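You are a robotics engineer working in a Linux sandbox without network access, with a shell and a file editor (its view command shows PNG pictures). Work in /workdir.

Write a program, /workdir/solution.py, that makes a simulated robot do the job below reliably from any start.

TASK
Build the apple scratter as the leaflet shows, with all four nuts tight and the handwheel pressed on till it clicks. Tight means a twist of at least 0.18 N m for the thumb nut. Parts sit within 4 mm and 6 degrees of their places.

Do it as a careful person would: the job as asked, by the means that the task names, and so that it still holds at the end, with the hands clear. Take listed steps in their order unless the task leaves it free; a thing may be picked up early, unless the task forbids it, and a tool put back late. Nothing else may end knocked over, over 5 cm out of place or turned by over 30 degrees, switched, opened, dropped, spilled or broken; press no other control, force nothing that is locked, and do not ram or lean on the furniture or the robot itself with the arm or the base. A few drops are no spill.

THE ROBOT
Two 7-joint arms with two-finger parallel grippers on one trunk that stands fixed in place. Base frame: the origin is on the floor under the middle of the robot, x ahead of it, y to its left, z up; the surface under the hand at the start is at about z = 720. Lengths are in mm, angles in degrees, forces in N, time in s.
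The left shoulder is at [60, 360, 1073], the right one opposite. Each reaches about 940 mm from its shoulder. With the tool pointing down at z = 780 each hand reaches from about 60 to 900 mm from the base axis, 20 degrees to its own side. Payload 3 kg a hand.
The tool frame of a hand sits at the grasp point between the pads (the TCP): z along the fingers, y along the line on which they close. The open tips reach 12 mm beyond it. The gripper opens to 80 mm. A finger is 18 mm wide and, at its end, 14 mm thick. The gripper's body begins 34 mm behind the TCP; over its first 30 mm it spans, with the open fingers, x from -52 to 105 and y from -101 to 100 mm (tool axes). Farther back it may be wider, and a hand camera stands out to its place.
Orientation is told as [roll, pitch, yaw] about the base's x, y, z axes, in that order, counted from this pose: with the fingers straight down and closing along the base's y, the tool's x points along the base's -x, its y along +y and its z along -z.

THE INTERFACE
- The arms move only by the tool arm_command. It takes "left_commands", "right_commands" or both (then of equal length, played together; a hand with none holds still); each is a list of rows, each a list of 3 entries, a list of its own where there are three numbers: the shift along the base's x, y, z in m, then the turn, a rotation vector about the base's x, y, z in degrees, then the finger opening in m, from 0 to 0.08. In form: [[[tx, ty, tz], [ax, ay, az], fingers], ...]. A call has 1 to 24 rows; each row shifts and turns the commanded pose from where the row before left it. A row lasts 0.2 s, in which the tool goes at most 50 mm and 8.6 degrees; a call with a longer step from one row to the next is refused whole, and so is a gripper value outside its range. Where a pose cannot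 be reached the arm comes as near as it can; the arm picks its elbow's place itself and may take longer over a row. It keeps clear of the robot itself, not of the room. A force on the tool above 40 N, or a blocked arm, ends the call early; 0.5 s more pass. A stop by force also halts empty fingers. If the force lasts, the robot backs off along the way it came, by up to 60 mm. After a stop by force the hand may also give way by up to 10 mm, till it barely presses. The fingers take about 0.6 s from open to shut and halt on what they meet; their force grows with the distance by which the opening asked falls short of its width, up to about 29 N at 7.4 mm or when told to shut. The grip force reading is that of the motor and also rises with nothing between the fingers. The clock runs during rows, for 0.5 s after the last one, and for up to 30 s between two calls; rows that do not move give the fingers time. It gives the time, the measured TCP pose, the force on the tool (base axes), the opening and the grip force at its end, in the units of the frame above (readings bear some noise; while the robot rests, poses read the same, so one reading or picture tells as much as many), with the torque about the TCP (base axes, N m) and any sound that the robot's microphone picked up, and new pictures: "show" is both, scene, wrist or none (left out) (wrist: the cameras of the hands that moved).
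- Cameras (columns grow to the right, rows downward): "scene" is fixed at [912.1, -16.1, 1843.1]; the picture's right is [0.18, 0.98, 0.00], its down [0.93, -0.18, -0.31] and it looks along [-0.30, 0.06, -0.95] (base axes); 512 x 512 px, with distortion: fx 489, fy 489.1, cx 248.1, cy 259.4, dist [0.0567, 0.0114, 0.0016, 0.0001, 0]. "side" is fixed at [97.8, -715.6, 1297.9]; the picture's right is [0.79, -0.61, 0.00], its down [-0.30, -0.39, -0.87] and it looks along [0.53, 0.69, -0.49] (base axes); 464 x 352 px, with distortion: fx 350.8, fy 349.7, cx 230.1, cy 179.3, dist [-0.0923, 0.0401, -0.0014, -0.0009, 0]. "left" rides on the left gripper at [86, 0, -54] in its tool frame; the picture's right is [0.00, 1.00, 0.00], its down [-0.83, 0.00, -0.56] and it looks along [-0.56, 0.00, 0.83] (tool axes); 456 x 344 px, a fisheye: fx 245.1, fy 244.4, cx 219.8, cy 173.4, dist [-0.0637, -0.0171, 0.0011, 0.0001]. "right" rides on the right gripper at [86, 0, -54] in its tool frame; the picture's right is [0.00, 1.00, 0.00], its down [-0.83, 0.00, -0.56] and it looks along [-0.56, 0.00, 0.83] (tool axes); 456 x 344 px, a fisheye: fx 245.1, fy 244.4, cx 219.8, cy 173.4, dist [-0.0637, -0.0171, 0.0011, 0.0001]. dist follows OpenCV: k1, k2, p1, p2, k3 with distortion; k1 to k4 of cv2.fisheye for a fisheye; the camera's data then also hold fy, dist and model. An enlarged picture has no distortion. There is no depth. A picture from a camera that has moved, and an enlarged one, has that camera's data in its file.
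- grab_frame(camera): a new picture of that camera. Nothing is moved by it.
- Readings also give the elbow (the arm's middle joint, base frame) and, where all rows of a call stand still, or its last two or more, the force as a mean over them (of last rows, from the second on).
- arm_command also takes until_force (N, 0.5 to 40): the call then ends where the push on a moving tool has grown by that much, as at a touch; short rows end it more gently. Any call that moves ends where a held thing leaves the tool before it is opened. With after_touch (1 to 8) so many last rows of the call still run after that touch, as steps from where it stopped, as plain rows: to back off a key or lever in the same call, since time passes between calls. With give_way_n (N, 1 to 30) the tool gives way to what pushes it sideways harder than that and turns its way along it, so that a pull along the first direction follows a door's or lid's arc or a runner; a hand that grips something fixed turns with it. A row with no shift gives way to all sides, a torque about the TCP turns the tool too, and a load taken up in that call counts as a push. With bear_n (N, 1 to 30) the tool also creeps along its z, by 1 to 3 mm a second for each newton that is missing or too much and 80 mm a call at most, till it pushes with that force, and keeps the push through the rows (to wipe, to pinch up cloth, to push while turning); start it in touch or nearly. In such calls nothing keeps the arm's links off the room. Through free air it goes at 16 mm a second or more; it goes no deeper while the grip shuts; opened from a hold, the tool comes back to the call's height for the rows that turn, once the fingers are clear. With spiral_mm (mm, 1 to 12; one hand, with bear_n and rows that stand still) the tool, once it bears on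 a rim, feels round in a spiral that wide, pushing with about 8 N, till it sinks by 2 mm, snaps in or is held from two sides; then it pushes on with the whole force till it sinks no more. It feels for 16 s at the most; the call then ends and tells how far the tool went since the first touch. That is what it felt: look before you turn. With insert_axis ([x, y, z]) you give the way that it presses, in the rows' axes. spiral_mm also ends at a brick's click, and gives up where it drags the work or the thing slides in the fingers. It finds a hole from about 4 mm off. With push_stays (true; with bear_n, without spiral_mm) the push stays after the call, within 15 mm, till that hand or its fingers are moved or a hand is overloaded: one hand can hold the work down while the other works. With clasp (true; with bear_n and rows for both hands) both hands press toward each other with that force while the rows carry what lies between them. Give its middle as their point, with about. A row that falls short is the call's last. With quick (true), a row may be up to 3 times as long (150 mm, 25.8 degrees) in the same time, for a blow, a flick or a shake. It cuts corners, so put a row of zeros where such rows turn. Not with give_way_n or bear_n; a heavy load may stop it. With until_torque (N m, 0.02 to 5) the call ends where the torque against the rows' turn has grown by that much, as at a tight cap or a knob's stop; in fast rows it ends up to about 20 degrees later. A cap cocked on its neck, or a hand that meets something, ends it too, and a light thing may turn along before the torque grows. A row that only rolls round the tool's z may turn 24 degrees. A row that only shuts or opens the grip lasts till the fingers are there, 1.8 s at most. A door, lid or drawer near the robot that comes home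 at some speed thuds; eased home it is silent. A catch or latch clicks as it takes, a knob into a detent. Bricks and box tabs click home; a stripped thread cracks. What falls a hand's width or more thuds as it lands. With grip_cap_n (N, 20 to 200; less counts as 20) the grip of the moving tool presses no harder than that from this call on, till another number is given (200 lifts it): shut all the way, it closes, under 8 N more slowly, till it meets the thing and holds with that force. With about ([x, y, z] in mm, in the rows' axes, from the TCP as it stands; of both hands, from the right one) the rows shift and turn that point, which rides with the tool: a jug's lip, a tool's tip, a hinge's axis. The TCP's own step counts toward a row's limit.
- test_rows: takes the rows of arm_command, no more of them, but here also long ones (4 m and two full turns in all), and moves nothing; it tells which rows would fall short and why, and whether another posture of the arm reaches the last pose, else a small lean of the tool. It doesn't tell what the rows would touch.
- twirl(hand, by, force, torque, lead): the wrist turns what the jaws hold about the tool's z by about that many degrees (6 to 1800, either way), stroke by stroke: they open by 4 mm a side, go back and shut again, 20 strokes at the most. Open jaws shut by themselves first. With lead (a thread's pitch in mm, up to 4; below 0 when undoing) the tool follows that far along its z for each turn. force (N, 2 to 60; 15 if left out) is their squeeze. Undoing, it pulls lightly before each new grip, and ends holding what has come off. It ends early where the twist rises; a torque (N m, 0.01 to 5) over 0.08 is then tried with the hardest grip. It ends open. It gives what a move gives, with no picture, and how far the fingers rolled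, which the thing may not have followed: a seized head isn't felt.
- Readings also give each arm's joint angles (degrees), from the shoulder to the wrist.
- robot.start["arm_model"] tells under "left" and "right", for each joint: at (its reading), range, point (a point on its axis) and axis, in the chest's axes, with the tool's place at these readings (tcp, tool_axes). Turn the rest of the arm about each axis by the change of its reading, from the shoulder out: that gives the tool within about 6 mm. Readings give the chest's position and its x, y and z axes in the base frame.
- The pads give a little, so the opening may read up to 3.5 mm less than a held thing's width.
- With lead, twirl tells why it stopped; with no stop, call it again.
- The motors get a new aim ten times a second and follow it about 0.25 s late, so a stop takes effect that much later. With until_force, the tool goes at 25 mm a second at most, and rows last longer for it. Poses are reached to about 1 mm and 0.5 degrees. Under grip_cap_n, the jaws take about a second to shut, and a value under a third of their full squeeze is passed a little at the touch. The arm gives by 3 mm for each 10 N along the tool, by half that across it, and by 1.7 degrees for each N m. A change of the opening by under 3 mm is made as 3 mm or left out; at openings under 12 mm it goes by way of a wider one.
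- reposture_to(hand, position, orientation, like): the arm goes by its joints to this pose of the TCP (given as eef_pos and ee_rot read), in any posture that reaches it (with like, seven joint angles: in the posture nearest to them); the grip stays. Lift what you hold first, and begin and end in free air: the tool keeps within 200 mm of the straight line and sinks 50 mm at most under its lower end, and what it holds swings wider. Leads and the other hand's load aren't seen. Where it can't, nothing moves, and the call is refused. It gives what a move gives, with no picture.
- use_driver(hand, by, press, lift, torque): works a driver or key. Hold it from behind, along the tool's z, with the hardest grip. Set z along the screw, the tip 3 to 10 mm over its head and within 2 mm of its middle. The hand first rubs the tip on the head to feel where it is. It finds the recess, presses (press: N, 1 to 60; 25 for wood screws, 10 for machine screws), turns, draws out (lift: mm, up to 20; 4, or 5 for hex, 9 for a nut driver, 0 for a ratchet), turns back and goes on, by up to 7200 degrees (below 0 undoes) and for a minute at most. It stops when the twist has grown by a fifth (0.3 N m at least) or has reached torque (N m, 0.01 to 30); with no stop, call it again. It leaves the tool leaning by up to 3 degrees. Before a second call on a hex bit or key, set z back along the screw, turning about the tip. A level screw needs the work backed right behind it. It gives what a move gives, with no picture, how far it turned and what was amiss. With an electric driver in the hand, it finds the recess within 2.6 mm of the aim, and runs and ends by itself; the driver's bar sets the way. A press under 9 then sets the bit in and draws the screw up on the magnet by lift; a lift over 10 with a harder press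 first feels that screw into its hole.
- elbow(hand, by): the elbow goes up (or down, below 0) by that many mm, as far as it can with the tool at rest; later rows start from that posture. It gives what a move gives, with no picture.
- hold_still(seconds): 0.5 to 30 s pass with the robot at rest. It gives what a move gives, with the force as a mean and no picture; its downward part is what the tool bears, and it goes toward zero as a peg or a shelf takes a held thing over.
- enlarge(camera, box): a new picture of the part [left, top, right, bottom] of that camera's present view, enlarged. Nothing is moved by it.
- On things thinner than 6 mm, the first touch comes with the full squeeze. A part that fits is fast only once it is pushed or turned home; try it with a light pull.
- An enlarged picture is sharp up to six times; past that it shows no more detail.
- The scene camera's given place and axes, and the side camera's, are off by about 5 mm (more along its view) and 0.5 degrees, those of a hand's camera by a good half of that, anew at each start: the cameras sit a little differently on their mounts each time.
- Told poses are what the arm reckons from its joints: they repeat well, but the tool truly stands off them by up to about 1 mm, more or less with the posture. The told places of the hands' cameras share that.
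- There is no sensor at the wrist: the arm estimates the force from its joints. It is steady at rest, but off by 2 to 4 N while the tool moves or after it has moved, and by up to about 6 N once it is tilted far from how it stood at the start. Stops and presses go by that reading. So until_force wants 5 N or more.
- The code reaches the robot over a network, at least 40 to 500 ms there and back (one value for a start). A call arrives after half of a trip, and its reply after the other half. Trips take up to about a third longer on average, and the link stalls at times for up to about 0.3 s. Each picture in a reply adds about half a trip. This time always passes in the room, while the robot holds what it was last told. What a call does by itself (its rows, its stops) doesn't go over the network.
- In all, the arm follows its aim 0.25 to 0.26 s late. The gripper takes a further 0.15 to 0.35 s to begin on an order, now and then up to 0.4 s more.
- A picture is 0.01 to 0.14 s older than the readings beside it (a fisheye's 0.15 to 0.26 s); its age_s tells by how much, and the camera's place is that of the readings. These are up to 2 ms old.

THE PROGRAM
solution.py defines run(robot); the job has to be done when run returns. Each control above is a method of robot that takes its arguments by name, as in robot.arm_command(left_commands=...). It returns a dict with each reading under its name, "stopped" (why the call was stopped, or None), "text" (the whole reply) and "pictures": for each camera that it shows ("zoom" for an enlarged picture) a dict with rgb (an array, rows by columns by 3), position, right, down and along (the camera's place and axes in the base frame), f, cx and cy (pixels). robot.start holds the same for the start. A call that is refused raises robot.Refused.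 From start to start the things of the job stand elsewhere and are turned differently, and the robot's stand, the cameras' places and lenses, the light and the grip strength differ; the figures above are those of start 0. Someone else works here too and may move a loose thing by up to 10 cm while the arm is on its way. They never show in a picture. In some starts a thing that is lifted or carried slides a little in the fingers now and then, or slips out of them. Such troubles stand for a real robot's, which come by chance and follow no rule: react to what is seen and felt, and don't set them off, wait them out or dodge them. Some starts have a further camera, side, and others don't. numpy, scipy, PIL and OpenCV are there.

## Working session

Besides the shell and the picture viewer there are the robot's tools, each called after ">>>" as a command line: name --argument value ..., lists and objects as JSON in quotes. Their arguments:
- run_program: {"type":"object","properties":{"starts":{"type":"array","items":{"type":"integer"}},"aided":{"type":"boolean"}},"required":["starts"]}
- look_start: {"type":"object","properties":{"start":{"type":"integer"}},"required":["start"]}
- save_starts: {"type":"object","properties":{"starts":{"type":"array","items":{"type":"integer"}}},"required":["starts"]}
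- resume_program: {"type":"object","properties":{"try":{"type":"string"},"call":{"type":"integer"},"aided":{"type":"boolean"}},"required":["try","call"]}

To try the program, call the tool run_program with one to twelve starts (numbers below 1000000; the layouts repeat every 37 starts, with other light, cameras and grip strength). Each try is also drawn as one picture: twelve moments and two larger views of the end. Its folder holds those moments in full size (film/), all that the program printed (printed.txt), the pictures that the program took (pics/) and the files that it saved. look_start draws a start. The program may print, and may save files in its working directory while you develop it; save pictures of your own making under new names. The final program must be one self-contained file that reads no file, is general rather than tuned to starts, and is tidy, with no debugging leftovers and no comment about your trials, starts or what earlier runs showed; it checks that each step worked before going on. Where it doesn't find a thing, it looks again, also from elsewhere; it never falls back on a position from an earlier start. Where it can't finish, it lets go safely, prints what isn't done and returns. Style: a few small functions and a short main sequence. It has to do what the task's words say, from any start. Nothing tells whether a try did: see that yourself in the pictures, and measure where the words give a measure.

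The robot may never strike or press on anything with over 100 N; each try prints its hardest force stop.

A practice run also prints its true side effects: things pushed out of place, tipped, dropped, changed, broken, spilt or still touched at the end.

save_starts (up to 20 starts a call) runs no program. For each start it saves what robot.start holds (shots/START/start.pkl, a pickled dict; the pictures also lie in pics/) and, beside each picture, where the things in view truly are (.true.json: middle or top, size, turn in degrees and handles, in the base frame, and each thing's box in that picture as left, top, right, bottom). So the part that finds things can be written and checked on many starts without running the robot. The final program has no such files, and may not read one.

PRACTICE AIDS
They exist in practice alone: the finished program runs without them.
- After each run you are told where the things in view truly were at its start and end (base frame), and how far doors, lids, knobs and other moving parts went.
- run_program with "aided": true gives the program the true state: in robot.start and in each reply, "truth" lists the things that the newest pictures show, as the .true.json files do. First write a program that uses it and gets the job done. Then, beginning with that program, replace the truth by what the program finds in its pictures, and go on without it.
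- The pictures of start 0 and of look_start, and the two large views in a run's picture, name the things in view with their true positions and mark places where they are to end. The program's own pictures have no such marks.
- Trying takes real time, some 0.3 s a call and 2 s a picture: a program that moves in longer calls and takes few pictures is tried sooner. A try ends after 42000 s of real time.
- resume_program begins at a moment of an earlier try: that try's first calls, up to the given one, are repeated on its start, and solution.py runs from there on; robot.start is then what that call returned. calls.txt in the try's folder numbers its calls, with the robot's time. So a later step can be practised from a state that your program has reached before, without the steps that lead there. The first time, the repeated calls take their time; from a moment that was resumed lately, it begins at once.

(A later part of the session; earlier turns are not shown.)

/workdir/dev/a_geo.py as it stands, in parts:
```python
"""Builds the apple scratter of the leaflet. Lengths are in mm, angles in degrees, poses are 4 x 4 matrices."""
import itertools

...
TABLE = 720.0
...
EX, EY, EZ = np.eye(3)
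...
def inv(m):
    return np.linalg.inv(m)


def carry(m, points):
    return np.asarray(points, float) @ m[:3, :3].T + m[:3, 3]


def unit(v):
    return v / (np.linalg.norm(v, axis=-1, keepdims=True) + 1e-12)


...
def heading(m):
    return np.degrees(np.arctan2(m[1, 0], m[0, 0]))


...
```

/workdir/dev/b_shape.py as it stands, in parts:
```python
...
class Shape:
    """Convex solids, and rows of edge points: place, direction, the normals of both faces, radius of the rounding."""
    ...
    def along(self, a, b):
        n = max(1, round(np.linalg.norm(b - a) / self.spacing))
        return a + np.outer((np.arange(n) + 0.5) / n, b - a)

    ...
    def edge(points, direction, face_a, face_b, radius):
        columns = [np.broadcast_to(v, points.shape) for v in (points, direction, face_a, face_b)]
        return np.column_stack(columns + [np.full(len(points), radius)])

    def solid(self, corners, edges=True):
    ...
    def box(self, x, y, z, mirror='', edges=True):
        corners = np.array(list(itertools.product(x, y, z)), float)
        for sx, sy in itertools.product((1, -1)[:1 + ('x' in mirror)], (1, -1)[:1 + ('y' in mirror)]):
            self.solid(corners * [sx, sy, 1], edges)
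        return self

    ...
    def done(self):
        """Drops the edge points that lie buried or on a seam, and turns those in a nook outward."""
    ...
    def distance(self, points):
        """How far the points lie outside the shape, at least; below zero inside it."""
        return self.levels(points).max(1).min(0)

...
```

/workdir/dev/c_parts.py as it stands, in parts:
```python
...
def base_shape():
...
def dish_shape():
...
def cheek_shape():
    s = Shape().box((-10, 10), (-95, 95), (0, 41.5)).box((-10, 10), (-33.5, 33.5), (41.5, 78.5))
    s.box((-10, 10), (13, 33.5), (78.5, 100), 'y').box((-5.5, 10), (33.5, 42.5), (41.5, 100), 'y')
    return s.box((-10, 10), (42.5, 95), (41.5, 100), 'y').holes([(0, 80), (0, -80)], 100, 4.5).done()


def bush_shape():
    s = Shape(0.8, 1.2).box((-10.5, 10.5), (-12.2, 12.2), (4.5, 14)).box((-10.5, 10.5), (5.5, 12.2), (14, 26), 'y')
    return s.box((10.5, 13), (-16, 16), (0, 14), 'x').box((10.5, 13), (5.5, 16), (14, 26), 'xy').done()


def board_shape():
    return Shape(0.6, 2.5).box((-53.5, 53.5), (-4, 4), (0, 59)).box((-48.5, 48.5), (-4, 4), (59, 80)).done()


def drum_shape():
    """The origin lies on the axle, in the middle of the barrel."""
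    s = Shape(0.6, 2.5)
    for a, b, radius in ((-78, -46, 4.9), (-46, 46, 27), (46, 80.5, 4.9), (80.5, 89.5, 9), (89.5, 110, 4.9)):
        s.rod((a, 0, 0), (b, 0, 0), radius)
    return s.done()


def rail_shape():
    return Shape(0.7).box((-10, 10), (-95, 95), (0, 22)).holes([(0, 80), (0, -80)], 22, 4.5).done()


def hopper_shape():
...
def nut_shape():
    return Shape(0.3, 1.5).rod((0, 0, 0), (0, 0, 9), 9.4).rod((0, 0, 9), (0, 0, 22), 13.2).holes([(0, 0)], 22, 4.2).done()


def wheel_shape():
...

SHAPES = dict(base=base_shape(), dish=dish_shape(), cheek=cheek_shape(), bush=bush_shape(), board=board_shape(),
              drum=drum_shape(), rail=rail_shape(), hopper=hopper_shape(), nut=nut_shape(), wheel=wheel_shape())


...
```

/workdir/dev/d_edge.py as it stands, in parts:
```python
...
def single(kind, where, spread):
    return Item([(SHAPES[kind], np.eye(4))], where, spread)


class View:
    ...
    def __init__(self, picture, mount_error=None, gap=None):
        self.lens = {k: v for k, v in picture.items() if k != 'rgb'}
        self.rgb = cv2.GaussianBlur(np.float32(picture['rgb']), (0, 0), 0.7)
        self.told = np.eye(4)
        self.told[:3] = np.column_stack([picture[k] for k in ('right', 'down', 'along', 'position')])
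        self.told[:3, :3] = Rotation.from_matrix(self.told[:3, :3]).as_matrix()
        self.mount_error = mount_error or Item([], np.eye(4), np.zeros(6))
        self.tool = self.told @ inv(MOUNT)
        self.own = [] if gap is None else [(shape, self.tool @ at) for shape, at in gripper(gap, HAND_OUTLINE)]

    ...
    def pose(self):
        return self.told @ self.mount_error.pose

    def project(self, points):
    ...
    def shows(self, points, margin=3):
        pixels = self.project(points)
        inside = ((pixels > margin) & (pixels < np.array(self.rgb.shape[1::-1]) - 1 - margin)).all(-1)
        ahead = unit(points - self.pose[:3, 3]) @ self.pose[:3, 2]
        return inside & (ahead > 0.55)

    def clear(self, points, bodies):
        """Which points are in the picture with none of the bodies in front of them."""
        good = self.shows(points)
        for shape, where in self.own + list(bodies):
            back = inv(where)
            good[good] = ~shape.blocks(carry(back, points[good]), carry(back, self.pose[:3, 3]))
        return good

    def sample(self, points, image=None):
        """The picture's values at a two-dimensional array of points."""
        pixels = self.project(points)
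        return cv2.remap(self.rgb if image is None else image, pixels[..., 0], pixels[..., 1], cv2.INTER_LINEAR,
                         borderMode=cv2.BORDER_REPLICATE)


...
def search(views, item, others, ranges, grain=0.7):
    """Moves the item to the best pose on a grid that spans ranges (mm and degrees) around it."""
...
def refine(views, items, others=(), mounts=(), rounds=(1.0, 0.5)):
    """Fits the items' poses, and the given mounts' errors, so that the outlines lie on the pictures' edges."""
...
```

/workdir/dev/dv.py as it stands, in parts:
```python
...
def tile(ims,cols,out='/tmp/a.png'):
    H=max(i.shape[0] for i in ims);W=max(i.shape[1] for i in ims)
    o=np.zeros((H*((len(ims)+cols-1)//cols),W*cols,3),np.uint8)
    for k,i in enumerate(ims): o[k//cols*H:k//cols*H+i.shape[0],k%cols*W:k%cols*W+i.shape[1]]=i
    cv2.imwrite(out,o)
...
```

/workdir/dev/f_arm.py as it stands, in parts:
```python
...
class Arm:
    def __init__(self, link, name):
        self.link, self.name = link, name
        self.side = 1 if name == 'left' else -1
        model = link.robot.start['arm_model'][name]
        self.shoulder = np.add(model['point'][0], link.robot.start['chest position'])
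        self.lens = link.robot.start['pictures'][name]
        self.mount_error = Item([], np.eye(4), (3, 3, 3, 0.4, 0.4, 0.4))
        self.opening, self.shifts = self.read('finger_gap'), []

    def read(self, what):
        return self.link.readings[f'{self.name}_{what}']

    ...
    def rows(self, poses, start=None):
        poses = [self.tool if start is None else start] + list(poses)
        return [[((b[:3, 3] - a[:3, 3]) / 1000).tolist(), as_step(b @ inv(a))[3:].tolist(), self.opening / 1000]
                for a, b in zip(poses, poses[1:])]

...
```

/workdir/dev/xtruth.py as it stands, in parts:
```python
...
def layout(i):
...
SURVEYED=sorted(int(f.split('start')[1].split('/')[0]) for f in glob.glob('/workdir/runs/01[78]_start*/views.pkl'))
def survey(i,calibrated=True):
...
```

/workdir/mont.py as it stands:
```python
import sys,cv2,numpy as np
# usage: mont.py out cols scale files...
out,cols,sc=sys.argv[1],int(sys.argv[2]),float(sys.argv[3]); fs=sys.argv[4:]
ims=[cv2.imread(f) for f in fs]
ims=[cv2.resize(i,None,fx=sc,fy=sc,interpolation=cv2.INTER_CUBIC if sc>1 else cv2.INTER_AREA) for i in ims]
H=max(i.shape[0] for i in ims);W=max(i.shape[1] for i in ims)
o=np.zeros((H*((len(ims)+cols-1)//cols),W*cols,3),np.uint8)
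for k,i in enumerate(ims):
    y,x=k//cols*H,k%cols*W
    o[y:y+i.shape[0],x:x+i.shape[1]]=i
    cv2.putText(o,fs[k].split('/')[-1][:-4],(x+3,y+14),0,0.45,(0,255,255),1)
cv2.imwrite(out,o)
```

View /tmp/a.png

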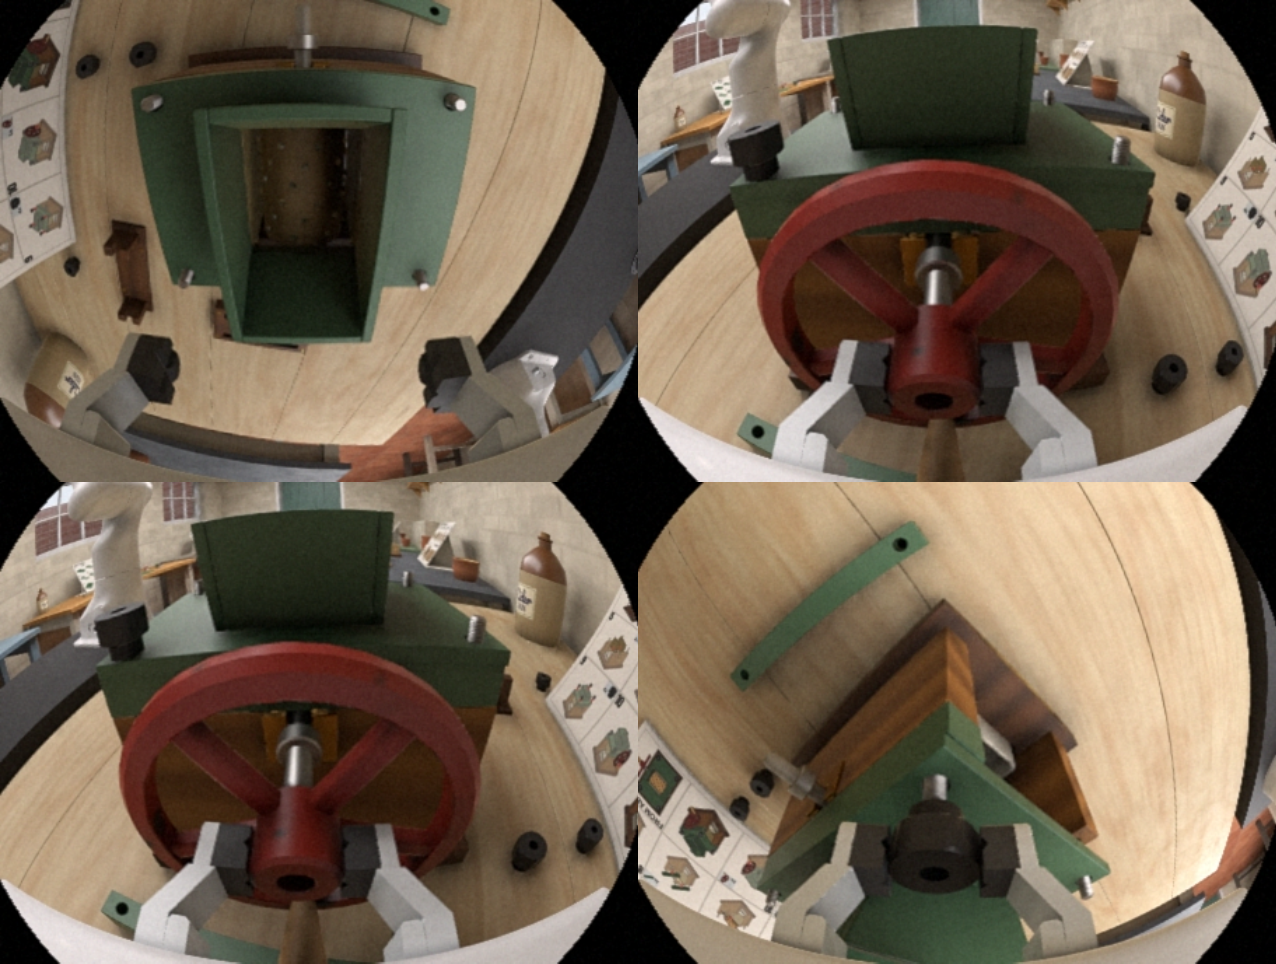

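```bash
cd /workdir; ls runs/00[89]_start1/d*.png runs/010_start1/d*.png | tr '\n' ' '; python3 mont.py /tmp/a.png 3 0.9 $(ls runs/00[89]_start1/d*board*.png runs/00[89]_start1/d*drum*.png | head -3) runs/004_start1/pics/*zoom.png 2>/dev/null; python3 - <<'E'
import cv2
im=cv2.imread('/tmp/a.png'); print(im.shape); cv2.imwrite('/tmp/a.png',im[:900])
E
```

```text
runs/008_start1/d001_bush.png runs/008_start1/d002_held.png runs/008_start1/d003_held.png runs/008_start1/d004_aim.png runs/008_start1/d005_aim.png runs/008_start1/d006_held.png runs/008_start1/d007_placed.png runs/008_start1/d008_bush.png runs/008_start1/d009_held.png runs/008_start1/d010_held.png runs/008_start1/d011_aim.png runs/008_start1/d012_aim.png runs/008_start1/d013_held.png runs/008_start1/d014_placed.png runs/008_start1/d015_board.png runs/008_start1/d016_held.png runs/008_start1/d017_held.png runs/008_start1/d018_aim.png runs/008_start1/d019_aim.png runs/008_start1/d020_held.png runs/008_start1/d021_placed.png runs/008_start1/d022_board.png runs/008_start1/d023_held.png runs/008_start1/d024_held.png runs/008_start1/d025_aim.png runs/008_start1/d026_aim.png runs/008_start1/d027_held.png runs/008_start1/d028_placed.png runs/008_start1/d029_drum.png runs/008_start1/d030_held.png runs/008_start1/d031_held.png runs/009_start1/d001_drum.png runs/009_start1/d002_held.png runs/009_start1/d003_held.png runs/009_start1/d004_held.png runs/009_start1/d005_held.png runs/009_start1/d006_aim.png runs/009_start1/d007_aim.png runs/009_start1/d008_held.png runs/009_start1/d009_placed.png runs/009_start1/d010_rail.png runs/009_start1/d011_held.png runs/009_start1/d012_held.png runs/009_start1/d013_aim.png runs/009_start1/d014_aim.png runs/009_start1/d015_held.png runs/009_start1/d016_placed.png runs/009_start1/d017_rail.png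 runs/009_start1/d018_held.png runs/009_start1/d019_held.png runs/009_start1/d020_aim.png runs/009_start1/d021_aim.png runs/009_start1/d022_held.png runs/009_start1/d023_placed.png runs/009_start1/d024_hopper.png runs/009_start1/d025_held.png runs/009_start1/d026_held.png runs/009_start1/d027_aim.png runs/009_start1/d028_aim.png runs/009_start1/d029_held.png runs/009_start1/d030_placed.png runs/010_start1/d001_nut.png runs/010_start1/d002_held.png runs/010_start1/d003_held.png runs/010_start1/d004_aim.png runs/010_start1/d005_aim.png runs/010_start1/d006_held.png runs/010_start1/d007_tw.png (12447, 1383, 3)
```

View /tmp/a.png

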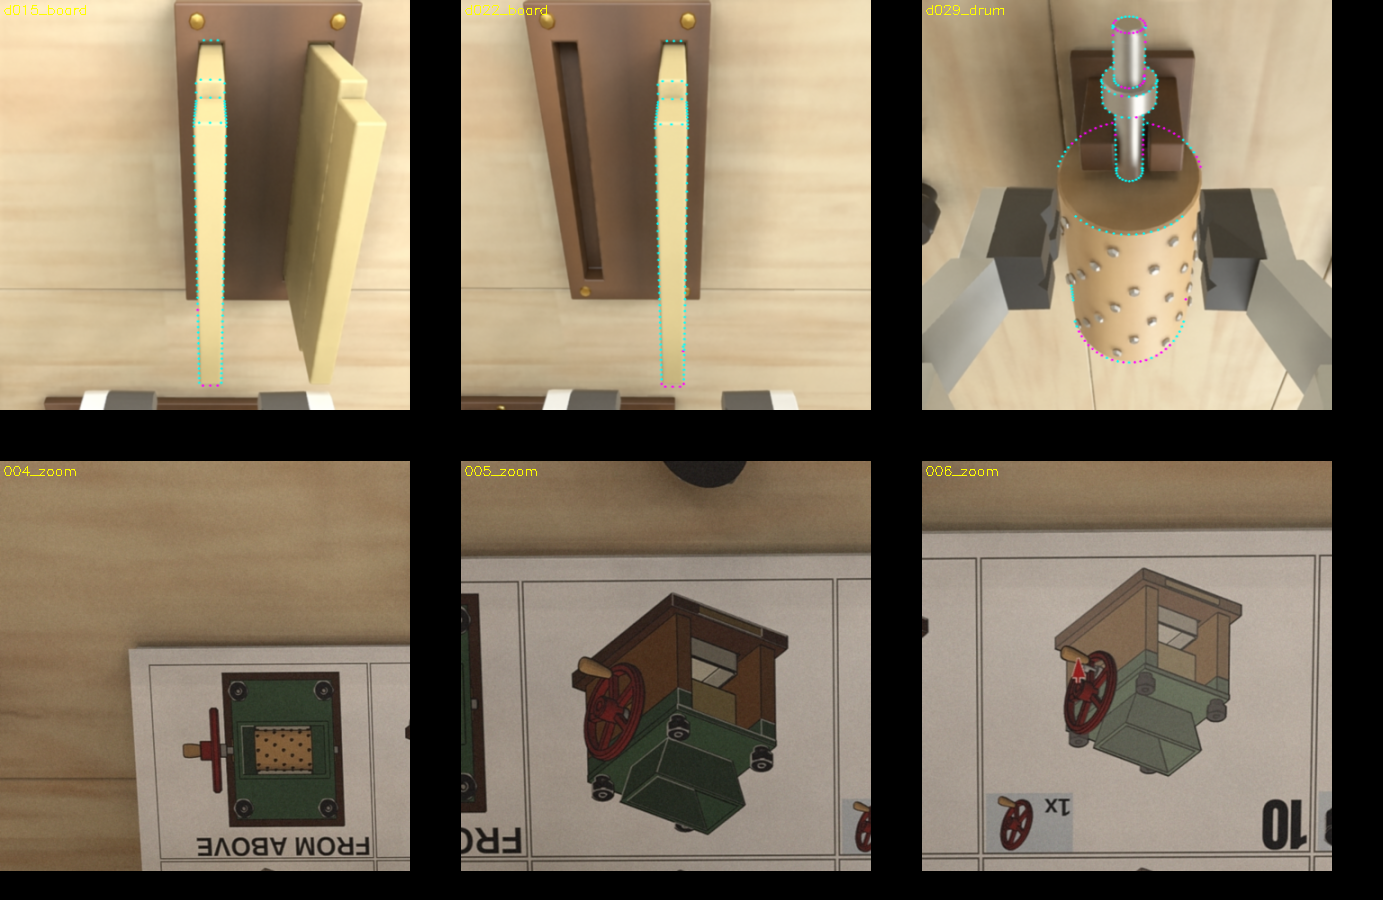

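```bash
cd /workdir; cat > /tmp/m5.py <<'E'
exec(open('/workdir/dev/dv.py').read()); exec(open('/workdir/dev/xtruth.py').read())
LV=dict(base=14,dish=2,cheek=98,bush=12,board=78,drum=0,rail=20,hopper=7,nut=20)
S={k:[] for k in list(LV)+['table','leaflet']}
for i in SURVEYED:
    views,_=survey(i); lay=layout(i); per={k:[] for k in S}
    d=[m for k,m in lay if k=='drum'][0]
    for v in views:
        if v.tag.startswith('plate'): continue
        g=np.stack(np.meshgrid(np.arange(300,830,10.),np.arange(-550,550,10.),720.),-1).reshape(1,-1,3)
        ok=v.shows(g[0]); col=v.sample(g)[0]; table=np.median(col[ok],0)
        def feat(P,others):
            ok=v.clear(P,others)&(unit(v.pose[:3,3]-P)[:,2]>.6)
            if not ok.any(): return np.zeros((0,3))
            f=np.log(v.sample(P[ok][None])[0]+6)-np.log(table+6)
            return np.c_[f.mean(1),f[:,0]-f[:,1],f[:,1]-f[:,2]]
        for j,(k,m) in enumerate(lay):
            s=SHAPES[k]; P=np.random.uniform(s.corners.min(0),s.corners.max(0),(300,3)); P[:,2]=LV[k]
            P=P[s.distance(P)<-.5]
            if k=='drum': P=P[np.abs(P[:,0])<44]
            per[k].append(feat(carry(m,P),[(SHAPES[a],b) for n,(a,b) in enumerate(lay) if n!=j]))
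        per['table'].append(feat(g[0][::23],[(SHAPES[a],b) for a,b in lay]))
        t=np.random.uniform(0,1,(200,2)); per['leaflet'].append(feat(np.c_[d[0,3]+112+t[:,0]*140,d[1,3]-40-t[:,1]*370,737+t[:,0]*205],[(SHAPES[a],b) for a,b in lay]))
    for k in S: S[k].append(np.vstack(per[k]))
for k in S:
    a=np.vstack(S[k]); med=np.array([np.median(x,0) for x in S[k]])
    print(f'{k:8s}',np.median(a,0),(np.percentile(a,84,0)-np.percentile(a,16,0))/2,'per start',med.min(0),med.max(0))
im=np.full((900,1350,3),255,np.uint8)
cols=dict(base=(60,60,120),dish=(200,200,0),cheek=(0,120,255),bush=(0,220,220),board=(0,160,100),drum=(255,0,255),rail=(0,255,0),hopper=(0,100,0),nut=(0,0,0),table=(170,170,170),leaflet=(255,100,0))
for k in S:
    a=np.vstack(S[k]); a=a[np.random.permutation(len(a))[:1500]]
    for f in a:
        cv2.circle(im,(int(330+f[1]*600),int(650-f[2]*600)),1,cols[k],-1); cv2.circle(im,(int(900+f[2]*450),int(200-f[0]*300)),1,cols[k],-1)
for n,k in enumerate(cols): cv2.putText(im,k,(5,20+20*n),0,.6,cols[k],2)
cv2.imwrite('/tmp/a.png',im)
E
time python3 /tmp/m5.py
```

```text
base     [-0.68  0.15 -0.01] [0.2  0.06 0.09] per start [-0.76  0.13 -0.05] [-0.53  0.17  0.01]
dish     [ 0.22 -0.1  -0.17] [0.28 0.04 0.06] per start [ 0.13 -0.11 -0.19] [ 0.33 -0.09 -0.15]
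cheek    [-0.36  0.21  0.21] [0.21 0.05 0.11] per start [-0.42  0.19  0.18] [-0.28  0.23  0.25]
bush     [-0.74  0.26  0.64] [0.3  0.07 0.22] per start [-0.84  0.22  0.54] [-0.53  0.3   0.72]
board    [ 0.12 -0.03  0.1 ] [0.16 0.02 0.05] per start [ 0.08 -0.04  0.08] [ 0.22 -0.02  0.11]
drum     [0.13 0.06 0.08] [0.23 0.04 0.05] per start [0.06 0.05 0.08] [0.2  0.07 0.1 ]
rail     [-0.4  -0.38  0.02] [0.14 0.06 0.03] per start [-0.47 -0.39 -0.  ] [-0.33 -0.35  0.03]
hopper   [-0.69 -0.43  0.04] [0.23 0.07 0.03] per start [-0.74 -0.45  0.04] [-0.6  -0.4   0.05]
nut      [-1.1  -0.06 -0.15] [0.24 0.04 0.08] per start [-1.17 -0.09 -0.18] [-1.04 -0.04 -0.12]
table    [ 0.12 -0.01 -0.02] [0.2  0.02 0.03] per start [ 0.09 -0.02 -0.02] [ 0.16 -0.01 -0.01]
leaflet  [ 0.24 -0.11 -0.19] [0.51 0.06 0.08] per start [ 0.08 -0.12 -0.2 ] [ 0.39 -0.1  -0.13]
real	0m13.876s
user	0m13.870s
sys	0m0.142s
```

View /tmp/a.png

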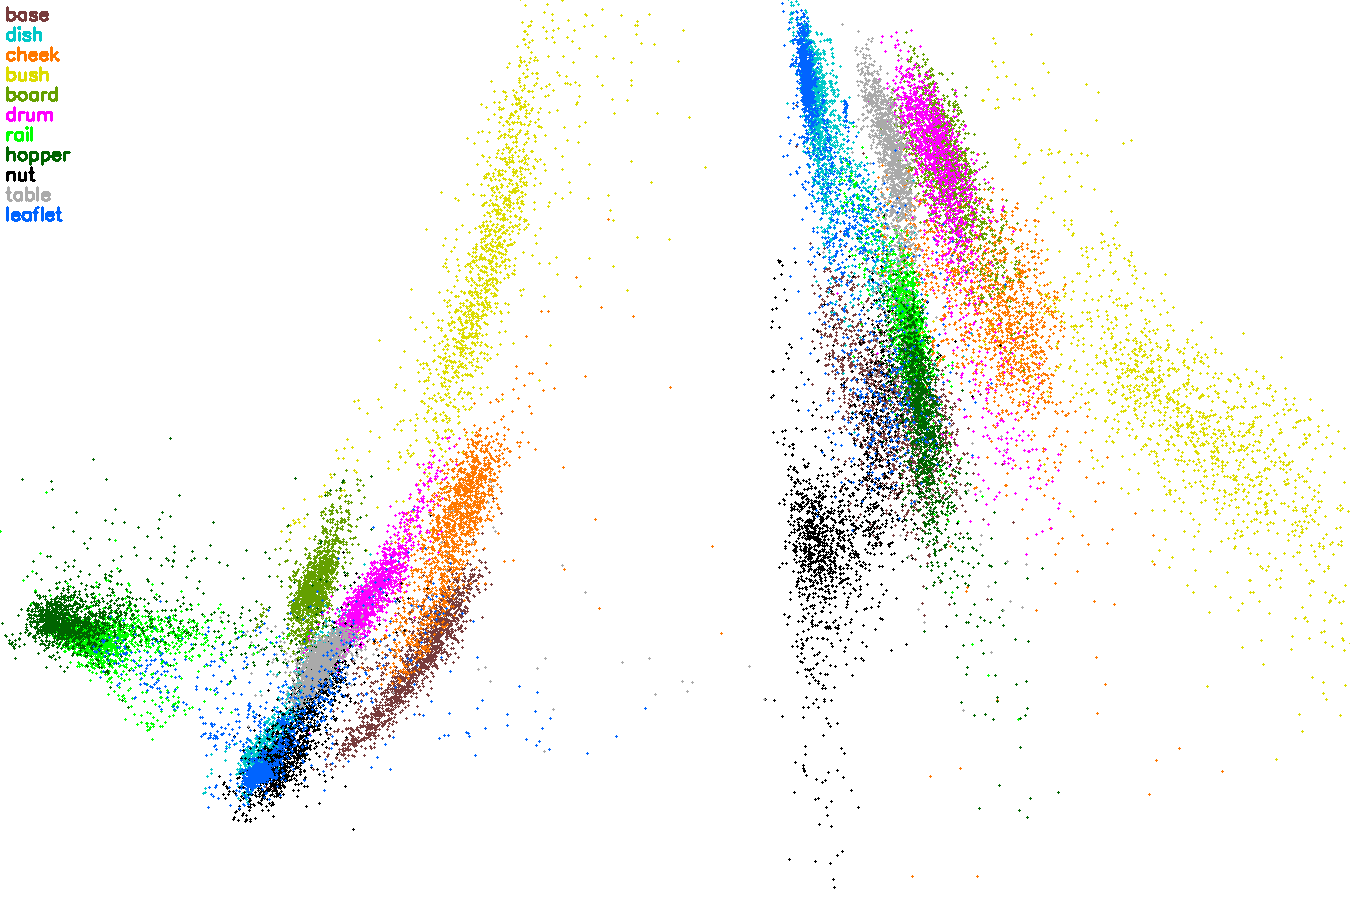

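```bash
cd /workdir; python3 - <<'E'
s=open('dev/c_parts.py').read()
s=s.replace('''SHAPES = dict(base=base_shape(), dish=dish_shape(), cheek=cheek_shape(), bush=bush_shape(), board=board_shape(),
              drum=drum_shape(), rail=rail_shape(), hopper=hopper_shape(), nut=nut_shape(), wheel=wheel_shape())
''','''def leaflet_shape():
    """The leaning sheet and the room under it."""
    s = Shape(0.5, 8).solid([(x, y, z) for y in (-211, 211) for x, z in ((-80, 0), (80, 0), (80, 240))], edges=False)
    slope = unit(np.array([160.0, 0, 240]))
    face = np.cross(slope, EY)
    s.rows.append(s.edge(s.along(np.array([-79, -211, 2]), np.array([-79, 211, 2])), EY, face, -slope, 0.5))
    for side in (1, -1):
        foot = np.array([-79, 211 * side, 2])
        s.marks.append(s.edge(s.along(foot, foot + 270 * slope), slope, face, side * EY, 0.5))
    return s.done()


SHAPES = dict(base=base_shape(), dish=dish_shape(), cheek=cheek_shape(), bush=bush_shape(), board=board_shape(),
              drum=drum_shape(), rail=rail_shape(), hopper=hopper_shape(), nut=nut_shape(), wheel=wheel_shape(),
              leaflet=leaflet_shape(),
              rack=Shape().box((-70, 70), (-15, 15), (-8, 14)).done(),
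              cradle=Shape().box((-75, 75), (-31, 31), (-38, -28)).box((49, 69), (-22, 22), (-28, 7), 'x').done())
''')
open('dev/c_parts.py','w').write(s)
s=open('dev/f_arm.py').read()
s=s.replace("self.opening, self.shifts = self.read('finger_gap'), []","self.opening, self.shifts = 80.0, []")
open('dev/f_arm.py','w').write(s)
E
cat > dev/e_find.py <<'E'


# ---------------------------------------------------------------- finding things

# A colour is told against the table's, in logarithms: brightness, redness, yellowness; and how far each may stray.
COLOURS = dict(table=((0.05, 0, -0.015), (0.28, 0.016, 0.035)), walnut=((-0.68, 0.155, -0.01), (0.22, 0.03, 0.09)),
               white=((0.22, -0.015, -0.18), (0.3, 0.02, 0.045)), oak=((-0.4, 0.11, 0.22), (0.25, 0.035, 0.11)),
               bronze=((-0.74, -0.06, 0.66), (0.35, 0.08, 0.22)), lime=((0.1, -0.08, 0.11), (0.2, 0.02, 0.055)),
               beech=((0.1, 0.02, 0.1), (0.22, 0.018, 0.045)), green=((-0.55, -0.42, 0.03), (0.28, 0.09, 0.04)),
               black=((-1.1, 0.015, -0.14), (0.25, 0.03, 0.08)), red=((-0.73, 0.65, -0.08), (0.25, 0.15, 0.1)))

# rest: the origin's height over the table; level: the height of the slice that is sought; period: the turn after
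# which that slice looks the same; turns: those that only the edges tell apart.
Look = collections.namedtuple('Look', 'count colour rest level period turns')
LOOKS = dict(base=Look(1, 'walnut', 0, 14, 180, [0]), leaflet=Look(1, 'white', 0, 3, 180, [0, 180]),
             hopper=Look(1, 'green', 0, 7, 180, [0]), cheek=Look(2, 'oak', 0, 98, 180, [0, 180]),
             dish=Look(1, 'white', 0, 2, 180, [0]), board=Look(2, 'lime', 8, 78, 180, [0]),
             drum=Look(1, 'beech', 38, 8, 180, [0, 180]), rail=Look(2, 'green', 0, 20, 180, [0]),
             wheel=Look(1, 'red', 0, 7, 72, range(0, 360, 72)), bush=Look(2, 'bronze', 0, 12, 1, range(0, 180, 15)),
             nut=Look(4, 'black', 0, 20, 1, [0]))
CELL = 3.0
BENCH = np.stack(np.meshgrid(np.arange(200, 1120, CELL), np.arange(-720, 720, CELL), indexing='ij'), -1)
FLAT = (3, 3, 0.3, 0, 0, 3)


class Part:
    def __init__(self, kind, where):
        self.kind, self.pose, self.shape = kind, where, SHAPES[kind]

    @property
    def body(self):
        return self.shape, self.pose


def on_bench(places, height):
    return np.dstack([places, np.full(places.shape[:2], TABLE + height)])


def colour_shares(view):
    """For each colour, a picture of how likely each pixel is to have it."""
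    ground = on_bench(BENCH[30:200:4, 60:-60:4], 0)
    table = np.median(view.sample(ground)[view.shows(ground)], axis=0)
    logs = np.log(view.rgb + 6) - np.log(table + 6)
    tones = logs @ np.float32([[1 / 3, 1, 0], [1 / 3, -1.5, 1], [1 / 3, 0.5, -1]])
    odds = {name: (1 + (((tones - np.float32(mean)) / np.float32(stray)) ** 2).sum(2) / 8) ** -5 / np.prod(stray)
            for name, (mean, stray) in COLOURS.items()}
    return {name: np.float32(value / (sum(odds.values()) + 0.5)) for name, value in odds.items()}


def trust(view, points):
    """How good a look the view has at the points: best from close by and from straight above."""
    way = view.pose[:3, 3] - points
    return view.shows(points) * unit(way)[..., 2].clip(0) ** 4 / np.linalg.norm(way, axis=-1)


def colour_map(views, look):
    """How surely each place of the bench has the colour at the slice's height, in all views together."""
    points = on_bench(BENCH, look.rest + look.level)
    total, weights = np.zeros(BENCH.shape[:2]), np.full(BENCH.shape[:2], 2e-5)
    for view in views:
        if view.shares is None:
            view.shares = colour_shares(view)
        free = np.ones(view.rgb.shape[:2], np.float32)
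        for shape, where in view.own[:2]:
            cv2.fillConvexPoly(free, cv2.convexHull(np.int32(view.project(carry(where, shape.corners)))), 0)
        share, free = np.moveaxis(view.sample(points, np.dstack([view.shares[look.colour], free])), -1, 0)
        weight = free * trust(view, points)
        total, weights = total + weight * share, weights + weight
    return np.float32(total / weights)


def candidates(kind, views, known):
    """The poses where the slice of such a part fits the colours, best first, each with its score."""
    shape, look = SHAPES[kind], LOOKS[kind]
    seen = colour_map(views, look)
    line = np.arange(-(shape.size // CELL) - 12, shape.size // CELL + 13) * CELL
    patch = np.stack(np.meshgrid(line, line, look.level, indexing='ij'), -1).reshape(-1, 3)
    yaws, scores = np.arange(0, look.period, min(5, 400 / shape.size)), []
    for yaw in yaws:
        gap = shape.distance(carry(pose(yaw=-yaw), patch)).reshape(len(line), -1)
        inside, around = gap < 0, (gap > 2) & (gap < 11)
        scores.append(cv2.filter2D(seen, -1, np.float32(inside / inside.sum() - 0.8 * around / around.sum())))
    best, turns = np.max(scores, 0), yaws[np.argmax(scores, 0)]
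    while best.max() > 0.12:
        index = np.unravel_index(best.argmax(), best.shape)
        part = Part(kind, pose(*BENCH[index], TABLE + look.rest, yaw=turns[index]))
        if not any(overlap(part, other) for other in known):
            yield part.pose, best[index]
        best[np.linalg.norm(BENCH - BENCH[index], axis=-1) < max(20, 0.25 * shape.size)] = 0


def overlap(part, other):
    core = part.shape.centre + 0.5 * (part.shape.corners - part.shape.centre)
    points = carry(inv(other.pose) @ part.pose, np.vstack([core, part.shape.centre]))
    return (other.shape.distance(points) < 1).mean() > 0.15


def fit_turned(views, kind, where, others, turns, ranges, rounds=(1.5, 1.0, 0.6)):
    """Fits the part in each of the turns and returns the fit that lies best on the edges."""
    items = [single(kind, where @ pose(yaw=turn), FLAT) for turn in turns]
    for item in items:
        search(views, item, others, np.array(ranges), 1.0)
        item.guess = item.pose
        refine(views, [item], others, rounds=rounds)
    return max(items, key=lambda item: item.match)


def find(kind, count, views, known):
    """Up to so many parts of the kind, other than the known things."""
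    found, others = [], [part.body for part in known]
    for where, score in itertools.islice(candidates(kind, views, known), count + 2):
        middle = carry(where, [SHAPES[kind].centre])
        nearest = sorted(views, key=lambda view: -(trust(view, middle) * (0.2 + view.clear(middle, others)))[0])[:4]
        item = fit_turned(nearest, kind, where, others, LOOKS[kind].turns, (5, 5, 0, 0, 0, 8 if kind == 'bush' else 3))
        found.append((score * item.match, Part(kind, item.pose), score, item.match))
    parts = []
    for worth, part, a, b in sorted(found, key=lambda entry: -entry[0]):
        part.info = (a, b)
        if worth > 0.1 and not any(overlap(part, other) for other in parts):
            parts.append(part)
    return parts
E
sed -i 's/^import itertools/import collections\nimport itertools/' dev/a_geo.py
sed -i 's/^        self.tool = self.told @ inv(MOUNT)/        self.tool, self.shares = self.told @ inv(MOUNT), None/' dev/d_edge.py
cat > /tmp/d1.py <<'E'
exec(open('/workdir/dev/dv.py').read()); exec(open('/workdir/dev/xtruth.py').read())
SYM=dict(base=180,dish=180,cheek=360,bush=180,board=180,drum=360,rail=180,hopper=180,nut=1e-6)
for i in (list(map(int,sys.argv[1:])) or SURVEYED):
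    views,_=survey(i); views=[v for v in views if not v.tag.startswith('plate')]; lay=layout(i); known=[]; t=time.time(); line=f'{i}:'
    for kind,look in LOOKS.items():
        got=find(kind,look.count,views,known)
        for n,p in enumerate(got):
            if n>=look.count: line+=f' [extra {kind} {p.info[0]:.2f} {p.info[1]:.2f}]'; continue
            known.append(p); tr=[m for k,m in lay if k==kind]
            if not tr: line+=f' {kind} {p.pose[0,3]:.0f},{p.pose[1,3]:.0f},{heading(p.pose):.0f} ({p.info[0]:.2f} {p.info[1]:.2f})'; continue
            m=min(tr,key=lambda m:np.linalg.norm(m[:2,3]-p.pose[:2,3])); d=np.linalg.norm(m[:2,3]-p.pose[:2,3]); a=(heading(p.pose)-heading(m)+SYM[kind]/2)%SYM[kind]-SYM[kind]/2
            line+=f' {kind[:3]}({p.info[0]:.2f} {p.info[1]:.2f})'+(f'!!{d:.1f},{a:.0f}' if d>2.5 or abs(a)>3 else '')
        if len(got)<look.count: line+=f' MISSING {kind}'
    print(line,f'{time.time()-t:.0f}s',flush=True)
E
python3 /tmp/d1.py 0 22
```

```text
0: bas(0.86 0.76) [extra base 0.57 0.30] [extra base 0.56 0.28] leaflet 1111,316,-179 (0.37 0.57) [extra leaflet 0.40 0.44] hop(0.74 0.70) [extra hopper 0.45 0.37] [extra hopper 0.47 0.32] che(0.53 0.79) che(0.41 0.89) dis(0.57 0.77)!!2.9,-0 [extra dish 0.56 0.25] boa(0.70 0.74) boa(0.71 0.59) dru(0.59 0.71) rai(0.83 0.89) rai(0.76 0.91) wheel 811,-305,-126 (0.69 0.70) [extra wheel 0.34 0.31] bus(0.72 0.75) bus(0.57 0.72) nut(0.82 0.86) nut(0.84 0.81) nut(0.81 0.82) nut(0.79 0.81) [extra nut 0.34 0.31] 16s
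22: bas(0.87 0.73) [extra base 0.58 0.30] [extra base 0.58 0.30] leaflet 931,-74,-179 (0.38 0.31) hop(0.73 0.67) [extra hopper 0.51 0.32] [extra hopper 0.50 0.31] che(0.56 0.81) che(0.50 0.81) dis(0.63 0.67) [extra dish 0.52 0.55] [extra dish 0.53 0.21] boa(0.75 0.72) boa(0.75 0.61) dru(0.61 0.68) rai(0.76 0.90) rai(0.66 0.91) wheel 807,-343,128 (0.64 0.67) bus(0.74 0.71) bus(0.68 0.70) [extra bush 0.28 0.41] nut(0.81 0.82) nut(0.77 0.80) nut(0.72 0.70) nut(0.58 0.78) [extra nut 0.38 0.29] 16s
```

```bash
cd /workdir; cat > /tmp/d2.py <<'E'
exec(open('/workdir/dev/dv.py').read()); exec(open('/workdir/dev/xtruth.py').read())
ims=[]
for i in (0,22,15 if 15 in SURVEYED else 14,6):
    views,_=survey(i); views=[v for v in views if not v.tag.startswith('plate')]
    ims.append(cv2.cvtColor((255*colour_map(views,LOOKS['leaflet'])).astype(np.uint8),cv2.COLOR_GRAY2BGR))
    ims.append(cv2.cvtColor((255*colour_map(views,LOOKS['leaflet']._replace(colour='table'))).astype(np.uint8),cv2.COLOR_GRAY2BGR))
tile(ims,2)
E
python3 /tmp/d2.py
```

```text
(no output)
```

View /tmp/a.png

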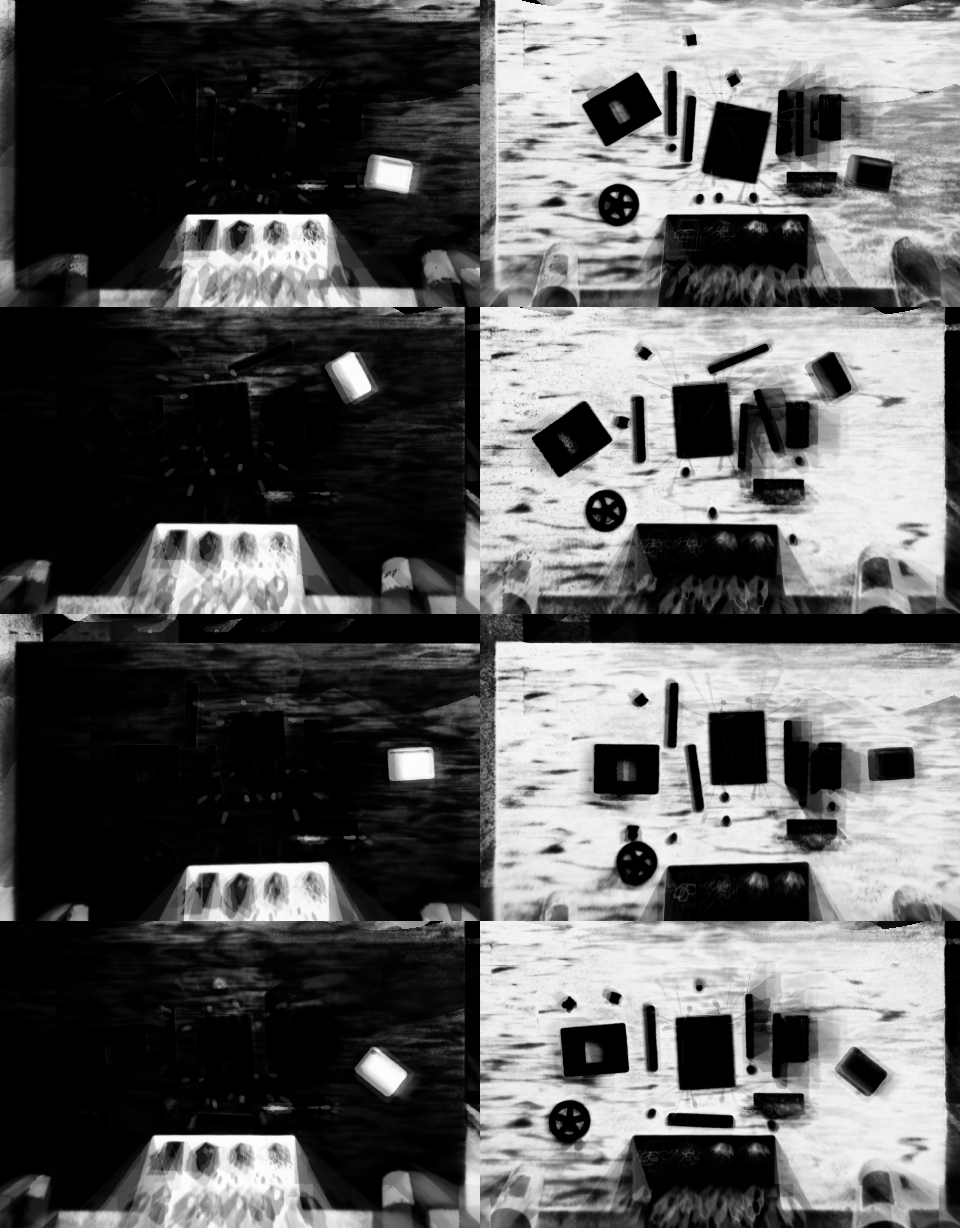

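```bash
cd /workdir; python3 - <<'E'
s=open('dev/c_parts.py').read()
a=s.index('def leaflet_shape'); b=s.index('SHAPES = dict')
s=s[:a]+'''def leaflet_shape():
    """The leaning sheet and the room under it; the origin lies in the middle of its foot."""
    s = Shape(0.5, 8).solid([(x, y, z) for y in (-211, 211) for x, z in ((0, 0), (160, 0), (160, 240))], edges=False)
    slope = unit(np.array([160.0, 0, 240]))
    face, (a, b) = np.cross(EY, slope) * -1, np.array([(1, -211, 2), (1, 211, 2)])
    s.marks.append(s.edge(s.along(a, b), EY, face, -slope, 0.5))
    s.marks += [s.edge(s.along(foot, foot + 270 * slope), slope, face, out, 0.5) for foot, out in ((a, -EY), (b, EY))]
    return s.done()


'''.replace("np.cross(EY, slope) * -1","np.cross(slope, EY)")+s[b:]
open('dev/c_parts.py','w').write(s)
s=open('dev/e_find.py').read()
s=s.replace("leaflet=Look(1, 'white', 0, 3, 180, [0, 180])","leaflet=Look(1, 'white', 0, 3, 1, [0])")
s=s.replace("    line = np.arange(-(shape.size // CELL) - 12, shape.size // CELL + 13) * CELL\n","    half = np.linalg.norm(shape.corners[:, :2], axis=1).max() // CELL + 5\n    line = np.arange(-half, half + 1) * CELL\n")
s=s.replace("""        scores.append(cv2.filter2D(seen, -1, np.float32(inside / inside.sum() - 0.8 * around / around.sum())))
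    best, turns = np.max(scores, 0), yaws[np.argmax(scores, 0)]""","""        stencil = np.float32(inside / inside.sum() - 0.8 * around / around.sum())
        scores.append(cv2.filter2D(seen, -1, stencil, borderType=cv2.BORDER_CONSTANT))
    best, turns = np.max(scores, 0) * (BENCH[..., 0] < 980), yaws[np.argmax(scores, 0)]""")
s=s.replace("""        item = fit_turned(nearest, kind, where, others, LOOKS[kind].turns, (5, 5, 0, 0, 0, 8 if kind == 'bush' else 3))""","""        ranges = dict(leaflet=(20, 50, 0, 0, 0, 1), bush=(5, 5, 0, 0, 0, 8)).get(kind, (5, 5, 0, 0, 0, 3))
        item = fit_turned(nearest, kind, where, others, LOOKS[kind].turns, ranges)""")
open('dev/e_find.py','w').write(s)
E
(python3 /tmp/d1.py 0 1 2 3 5 6 7 > /tmp/o1 2>&1 & python3 /tmp/d1.py 9 11 14 16 22 26 33 > /tmp/o2 2>&1; wait); cat /tmp/o1 /tmp/o2 | sed -E 's/ \[extra [a-z]+ 0\.[0-9]+ 0\.[0-3][0-9]\]//g'
```

```text
0: bas(0.86 0.76) leaflet 842,51,-0 (0.41 0.82) [extra leaflet 0.38 0.46] hop(0.74 0.70) che(0.53 0.79) che(0.41 0.89) dis(0.57 0.77)!!2.9,-0 [extra dish 0.49 0.48] boa(0.70 0.74) boa(0.71 0.59) dru(0.59 0.71) rai(0.83 0.89) rai(0.76 0.91) wheel 811,-305,-126 (0.69 0.70) bus(0.72 0.75) bus(0.57 0.72) nut(0.82 0.86) nut(0.84 0.81) nut(0.81 0.82) nut(0.79 0.81) 24s
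1: bas(0.88 0.74) leaflet 838,-13,0 (0.45 0.65) hop(0.77 0.64) che(0.59 0.72) che(0.42 0.89) dis(0.63 0.69) [extra dish 0.55 0.53] boa(0.77 0.78) boa(0.70 0.58) dru(0.62 0.65) rai(0.77 0.91) rai(0.73 0.88) wheel 814,-366,122 (0.64 0.65) bus(0.66 0.67) bus(0.59 0.69) nut(0.79 0.82) nut(0.77 0.79) nut(0.72 0.73) nut(0.72 0.72) 23s
2: bas(0.87 0.75) leaflet 816,32,-1 (0.46 0.65) hop(0.68 0.62) che(0.60 0.71) che(0.48 0.79) dis(0.67 0.73)!!3.7,-1 [extra dish 0.51 0.54] boa(0.82 0.76) boa(0.72 0.62) dru(0.62 0.64) rai(0.85 0.74) rai(0.74 0.76) wheel 830,-285,-9 (0.73 0.64) bus(0.73 0.64) bus(0.70 0.66) nut(0.77 0.75) nut(0.77 0.71) nut(0.74 0.74) nut(0.59 0.77) 25s
3: bas(0.86 0.72) leaflet 893,166,1 (0.41 0.64) hop(0.77 0.67) che(0.48 0.87) che(0.53 0.75) dis(0.69 0.74)!!3.7,1 [extra dish 0.52 0.51] boa(0.79 0.78) boa(0.71 0.60) dru(0.53 0.47)!!2.8,-5 rai(0.82 0.82) rai(0.76 0.84) wheel 885,-255,125 (0.64 0.66) bus(0.79 0.69) bus(0.63 0.68) [extra bush 0.25 0.54] nut(0.81 0.82) nut(0.82 0.78) nut(0.79 0.80) nut(0.76 0.81) 25s
5: bas(0.87 0.72) leaflet 957,90,1 (0.45 0.49) hop(0.73 0.65) che(0.41 0.84) che(0.45 0.73) dis(0.53 0.61) boa(0.77 0.81) boa(0.77 0.68) dru(0.47 0.51)!!2.7,-4 rai(0.78 0.84) rai(0.74 0.86) wheel 849,-198,115 (0.67 0.63) bus(0.72 0.70) bus(0.55 0.69) nut(0.81 0.79) nut(0.77 0.81) nut(0.78 0.78) nut(0.75 0.71) 24s
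6: bas(0.88 0.66) leaflet 843,-50,-0 (0.46 0.70) hop(0.75 0.66) che(0.54 0.81) che(0.43 0.80) dis(0.63 0.61)!!3.2,-0 [extra dish 0.52 0.66] [extra dish 0.53 0.43] boa(0.79 0.68) boa(0.71 0.57) dru(0.59 0.65) rai(0.78 0.85) rai(0.68 0.83) wheel 797,-452,34 (0.71 0.65) bus(0.73 0.67) bus(0.63 0.65) nut(0.76 0.80) nut(0.80 0.72) nut(0.71 0.79) nut(0.40 0.88) 24s
7: bas(0.85 0.70) leaflet 888,12,-1 (0.42 0.74) hop(0.73 0.61) che(0.45 0.87) che(0.53 0.72) dis(0.58 0.63) [extra dish 0.49 0.62] [extra dish 0.53 0.45] boa(0.75 0.74) boa(0.69 0.56) dru(0.53 0.65) rai(0.88 0.80) rai(0.69 0.83) wheel 781,-230,62 (0.71 0.67) bus(0.78 0.74) bus(0.76 0.62) nut(0.81 0.82) nut(0.79 0.78) nut(0.60 0.83) nut(0.66 0.70) 26s
9: bas(0.86 0.74) leaflet 843,102,-0 (0.42 0.80) hop(0.74 0.67) che(0.51 0.78) che(0.44 0.85) dis(0.65 0.77) [extra dish 0.55 0.51] boa(0.77 0.81) boa(0.83 0.70) dru(0.53 0.67) rai(0.86 0.88) rai(0.77 0.83) wheel 864,-229,-132 (0.64 0.69) bus(0.66 0.69) bus(0.60 0.75) nut(0.80 0.84) nut(0.78 0.86) nut(0.78 0.84) nut(0.78 0.80) 23s
11: bas(0.87 0.73) leaflet 892,-1,-0 (0.44 0.70) hop(0.74 0.66) che(0.58 0.74) che(0.50 0.80) dis(0.64 0.67)!!2.7,0 [extra dish 0.57 0.41] boa(0.81 0.79) boa(0.70 0.65) dru(0.56 0.67) rai(0.82 0.78) rai(0.72 0.79) wheel 813,-325,96 (0.71 0.68) bus(0.71 0.69) bus(0.73 0.64) nut(0.80 0.80) nut(0.78 0.76) nut(0.78 0.74) nut(0.76 0.72) 24s
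14: bas(0.88 0.71) leaflet 950,56,2 (0.43 0.66) hop(0.76 0.68) che(0.58 0.71) che(0.40 0.83) dis(0.51 0.73)!!2.8,-0 [extra dish 0.58 0.43] boa(0.76 0.79) boa(0.73 0.62) dru(0.51 0.31)!!1.3,-33 rai(0.76 0.90) rai(0.80 0.76) wheel 942,-252,-84 (0.64 0.66) bus(0.73 0.67) bus(0.68 0.71) nut(0.80 0.82) nut(0.70 0.82) nut(0.73 0.74) nut(0.47 0.76) 24s
16: bas(0.86 0.77) leaflet 845,-49,0 (0.47 0.67) hop(0.70 0.65) che(0.58 0.83) che(0.64 0.72) dis(0.57 0.73)!!2.9,0 [extra dish 0.60 0.58] boa(0.83 0.74) boa(0.74 0.64) dru(0.65 0.68) rai(0.84 0.87) rai(0.73 0.75) wheel 803,-402,-81 (0.73 0.66) bus(0.70 0.68) bus(0.66 0.67) nut(0.77 0.78) nut(0.74 0.74) nut(0.74 0.72) nut(0.70 0.72) 25s
22: bas(0.87 0.73) leaflet 851,-40,-1 (0.45 0.71) hop(0.73 0.67) che(0.56 0.81) che(0.50 0.81) dis(0.63 0.67) [extra dish 0.52 0.55] boa(0.75 0.72) boa(0.75 0.61) dru(0.61 0.68) rai(0.76 0.90) rai(0.66 0.91) wheel 807,-343,128 (0.64 0.67) bus(0.74 0.71) bus(0.68 0.70) [extra bush 0.28 0.41] nut(0.81 0.82) nut(0.77 0.80) nut(0.72 0.70) nut(0.58 0.78) 25s
26: bas(0.85 0.68) leaflet 943,61,-2 (0.38 0.71) hop(0.75 0.63) che(0.53 0.77) che(0.40 0.81) dis(0.63 0.71) boa(0.66 0.77) boa(0.60 0.54) dru(0.56 0.50)!!2.5,-4 rai(0.85 0.91) rai(0.84 0.72) wheel 941,-370,144 (0.53 0.65) bus(0.72 0.64) bus(0.68 0.67) nut(0.79 0.74) nut(0.76 0.73) nut(0.67 0.71) nut(0.47 0.85) 24s
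33: bas(0.85 0.74) leaflet 949,-30,2 (0.40 0.78) hop(0.74 0.69) che(0.53 0.73) che(0.42 0.87) dis(0.60 0.74)!!2.5,-1 [extra dish 0.51 0.55] boa(0.75 0.74) boa(0.67 0.65) dru(0.50 0.69) rai(0.81 0.82) rai(0.75 0.87) wheel 665,-210,-81 (0.79 0.77) bus(0.73 0.69) bus(0.66 0.68) nut(0.80 0.86) nut(0.79 0.82) nut(0.76 0.84) nut(0.79 0.80) 25s
```

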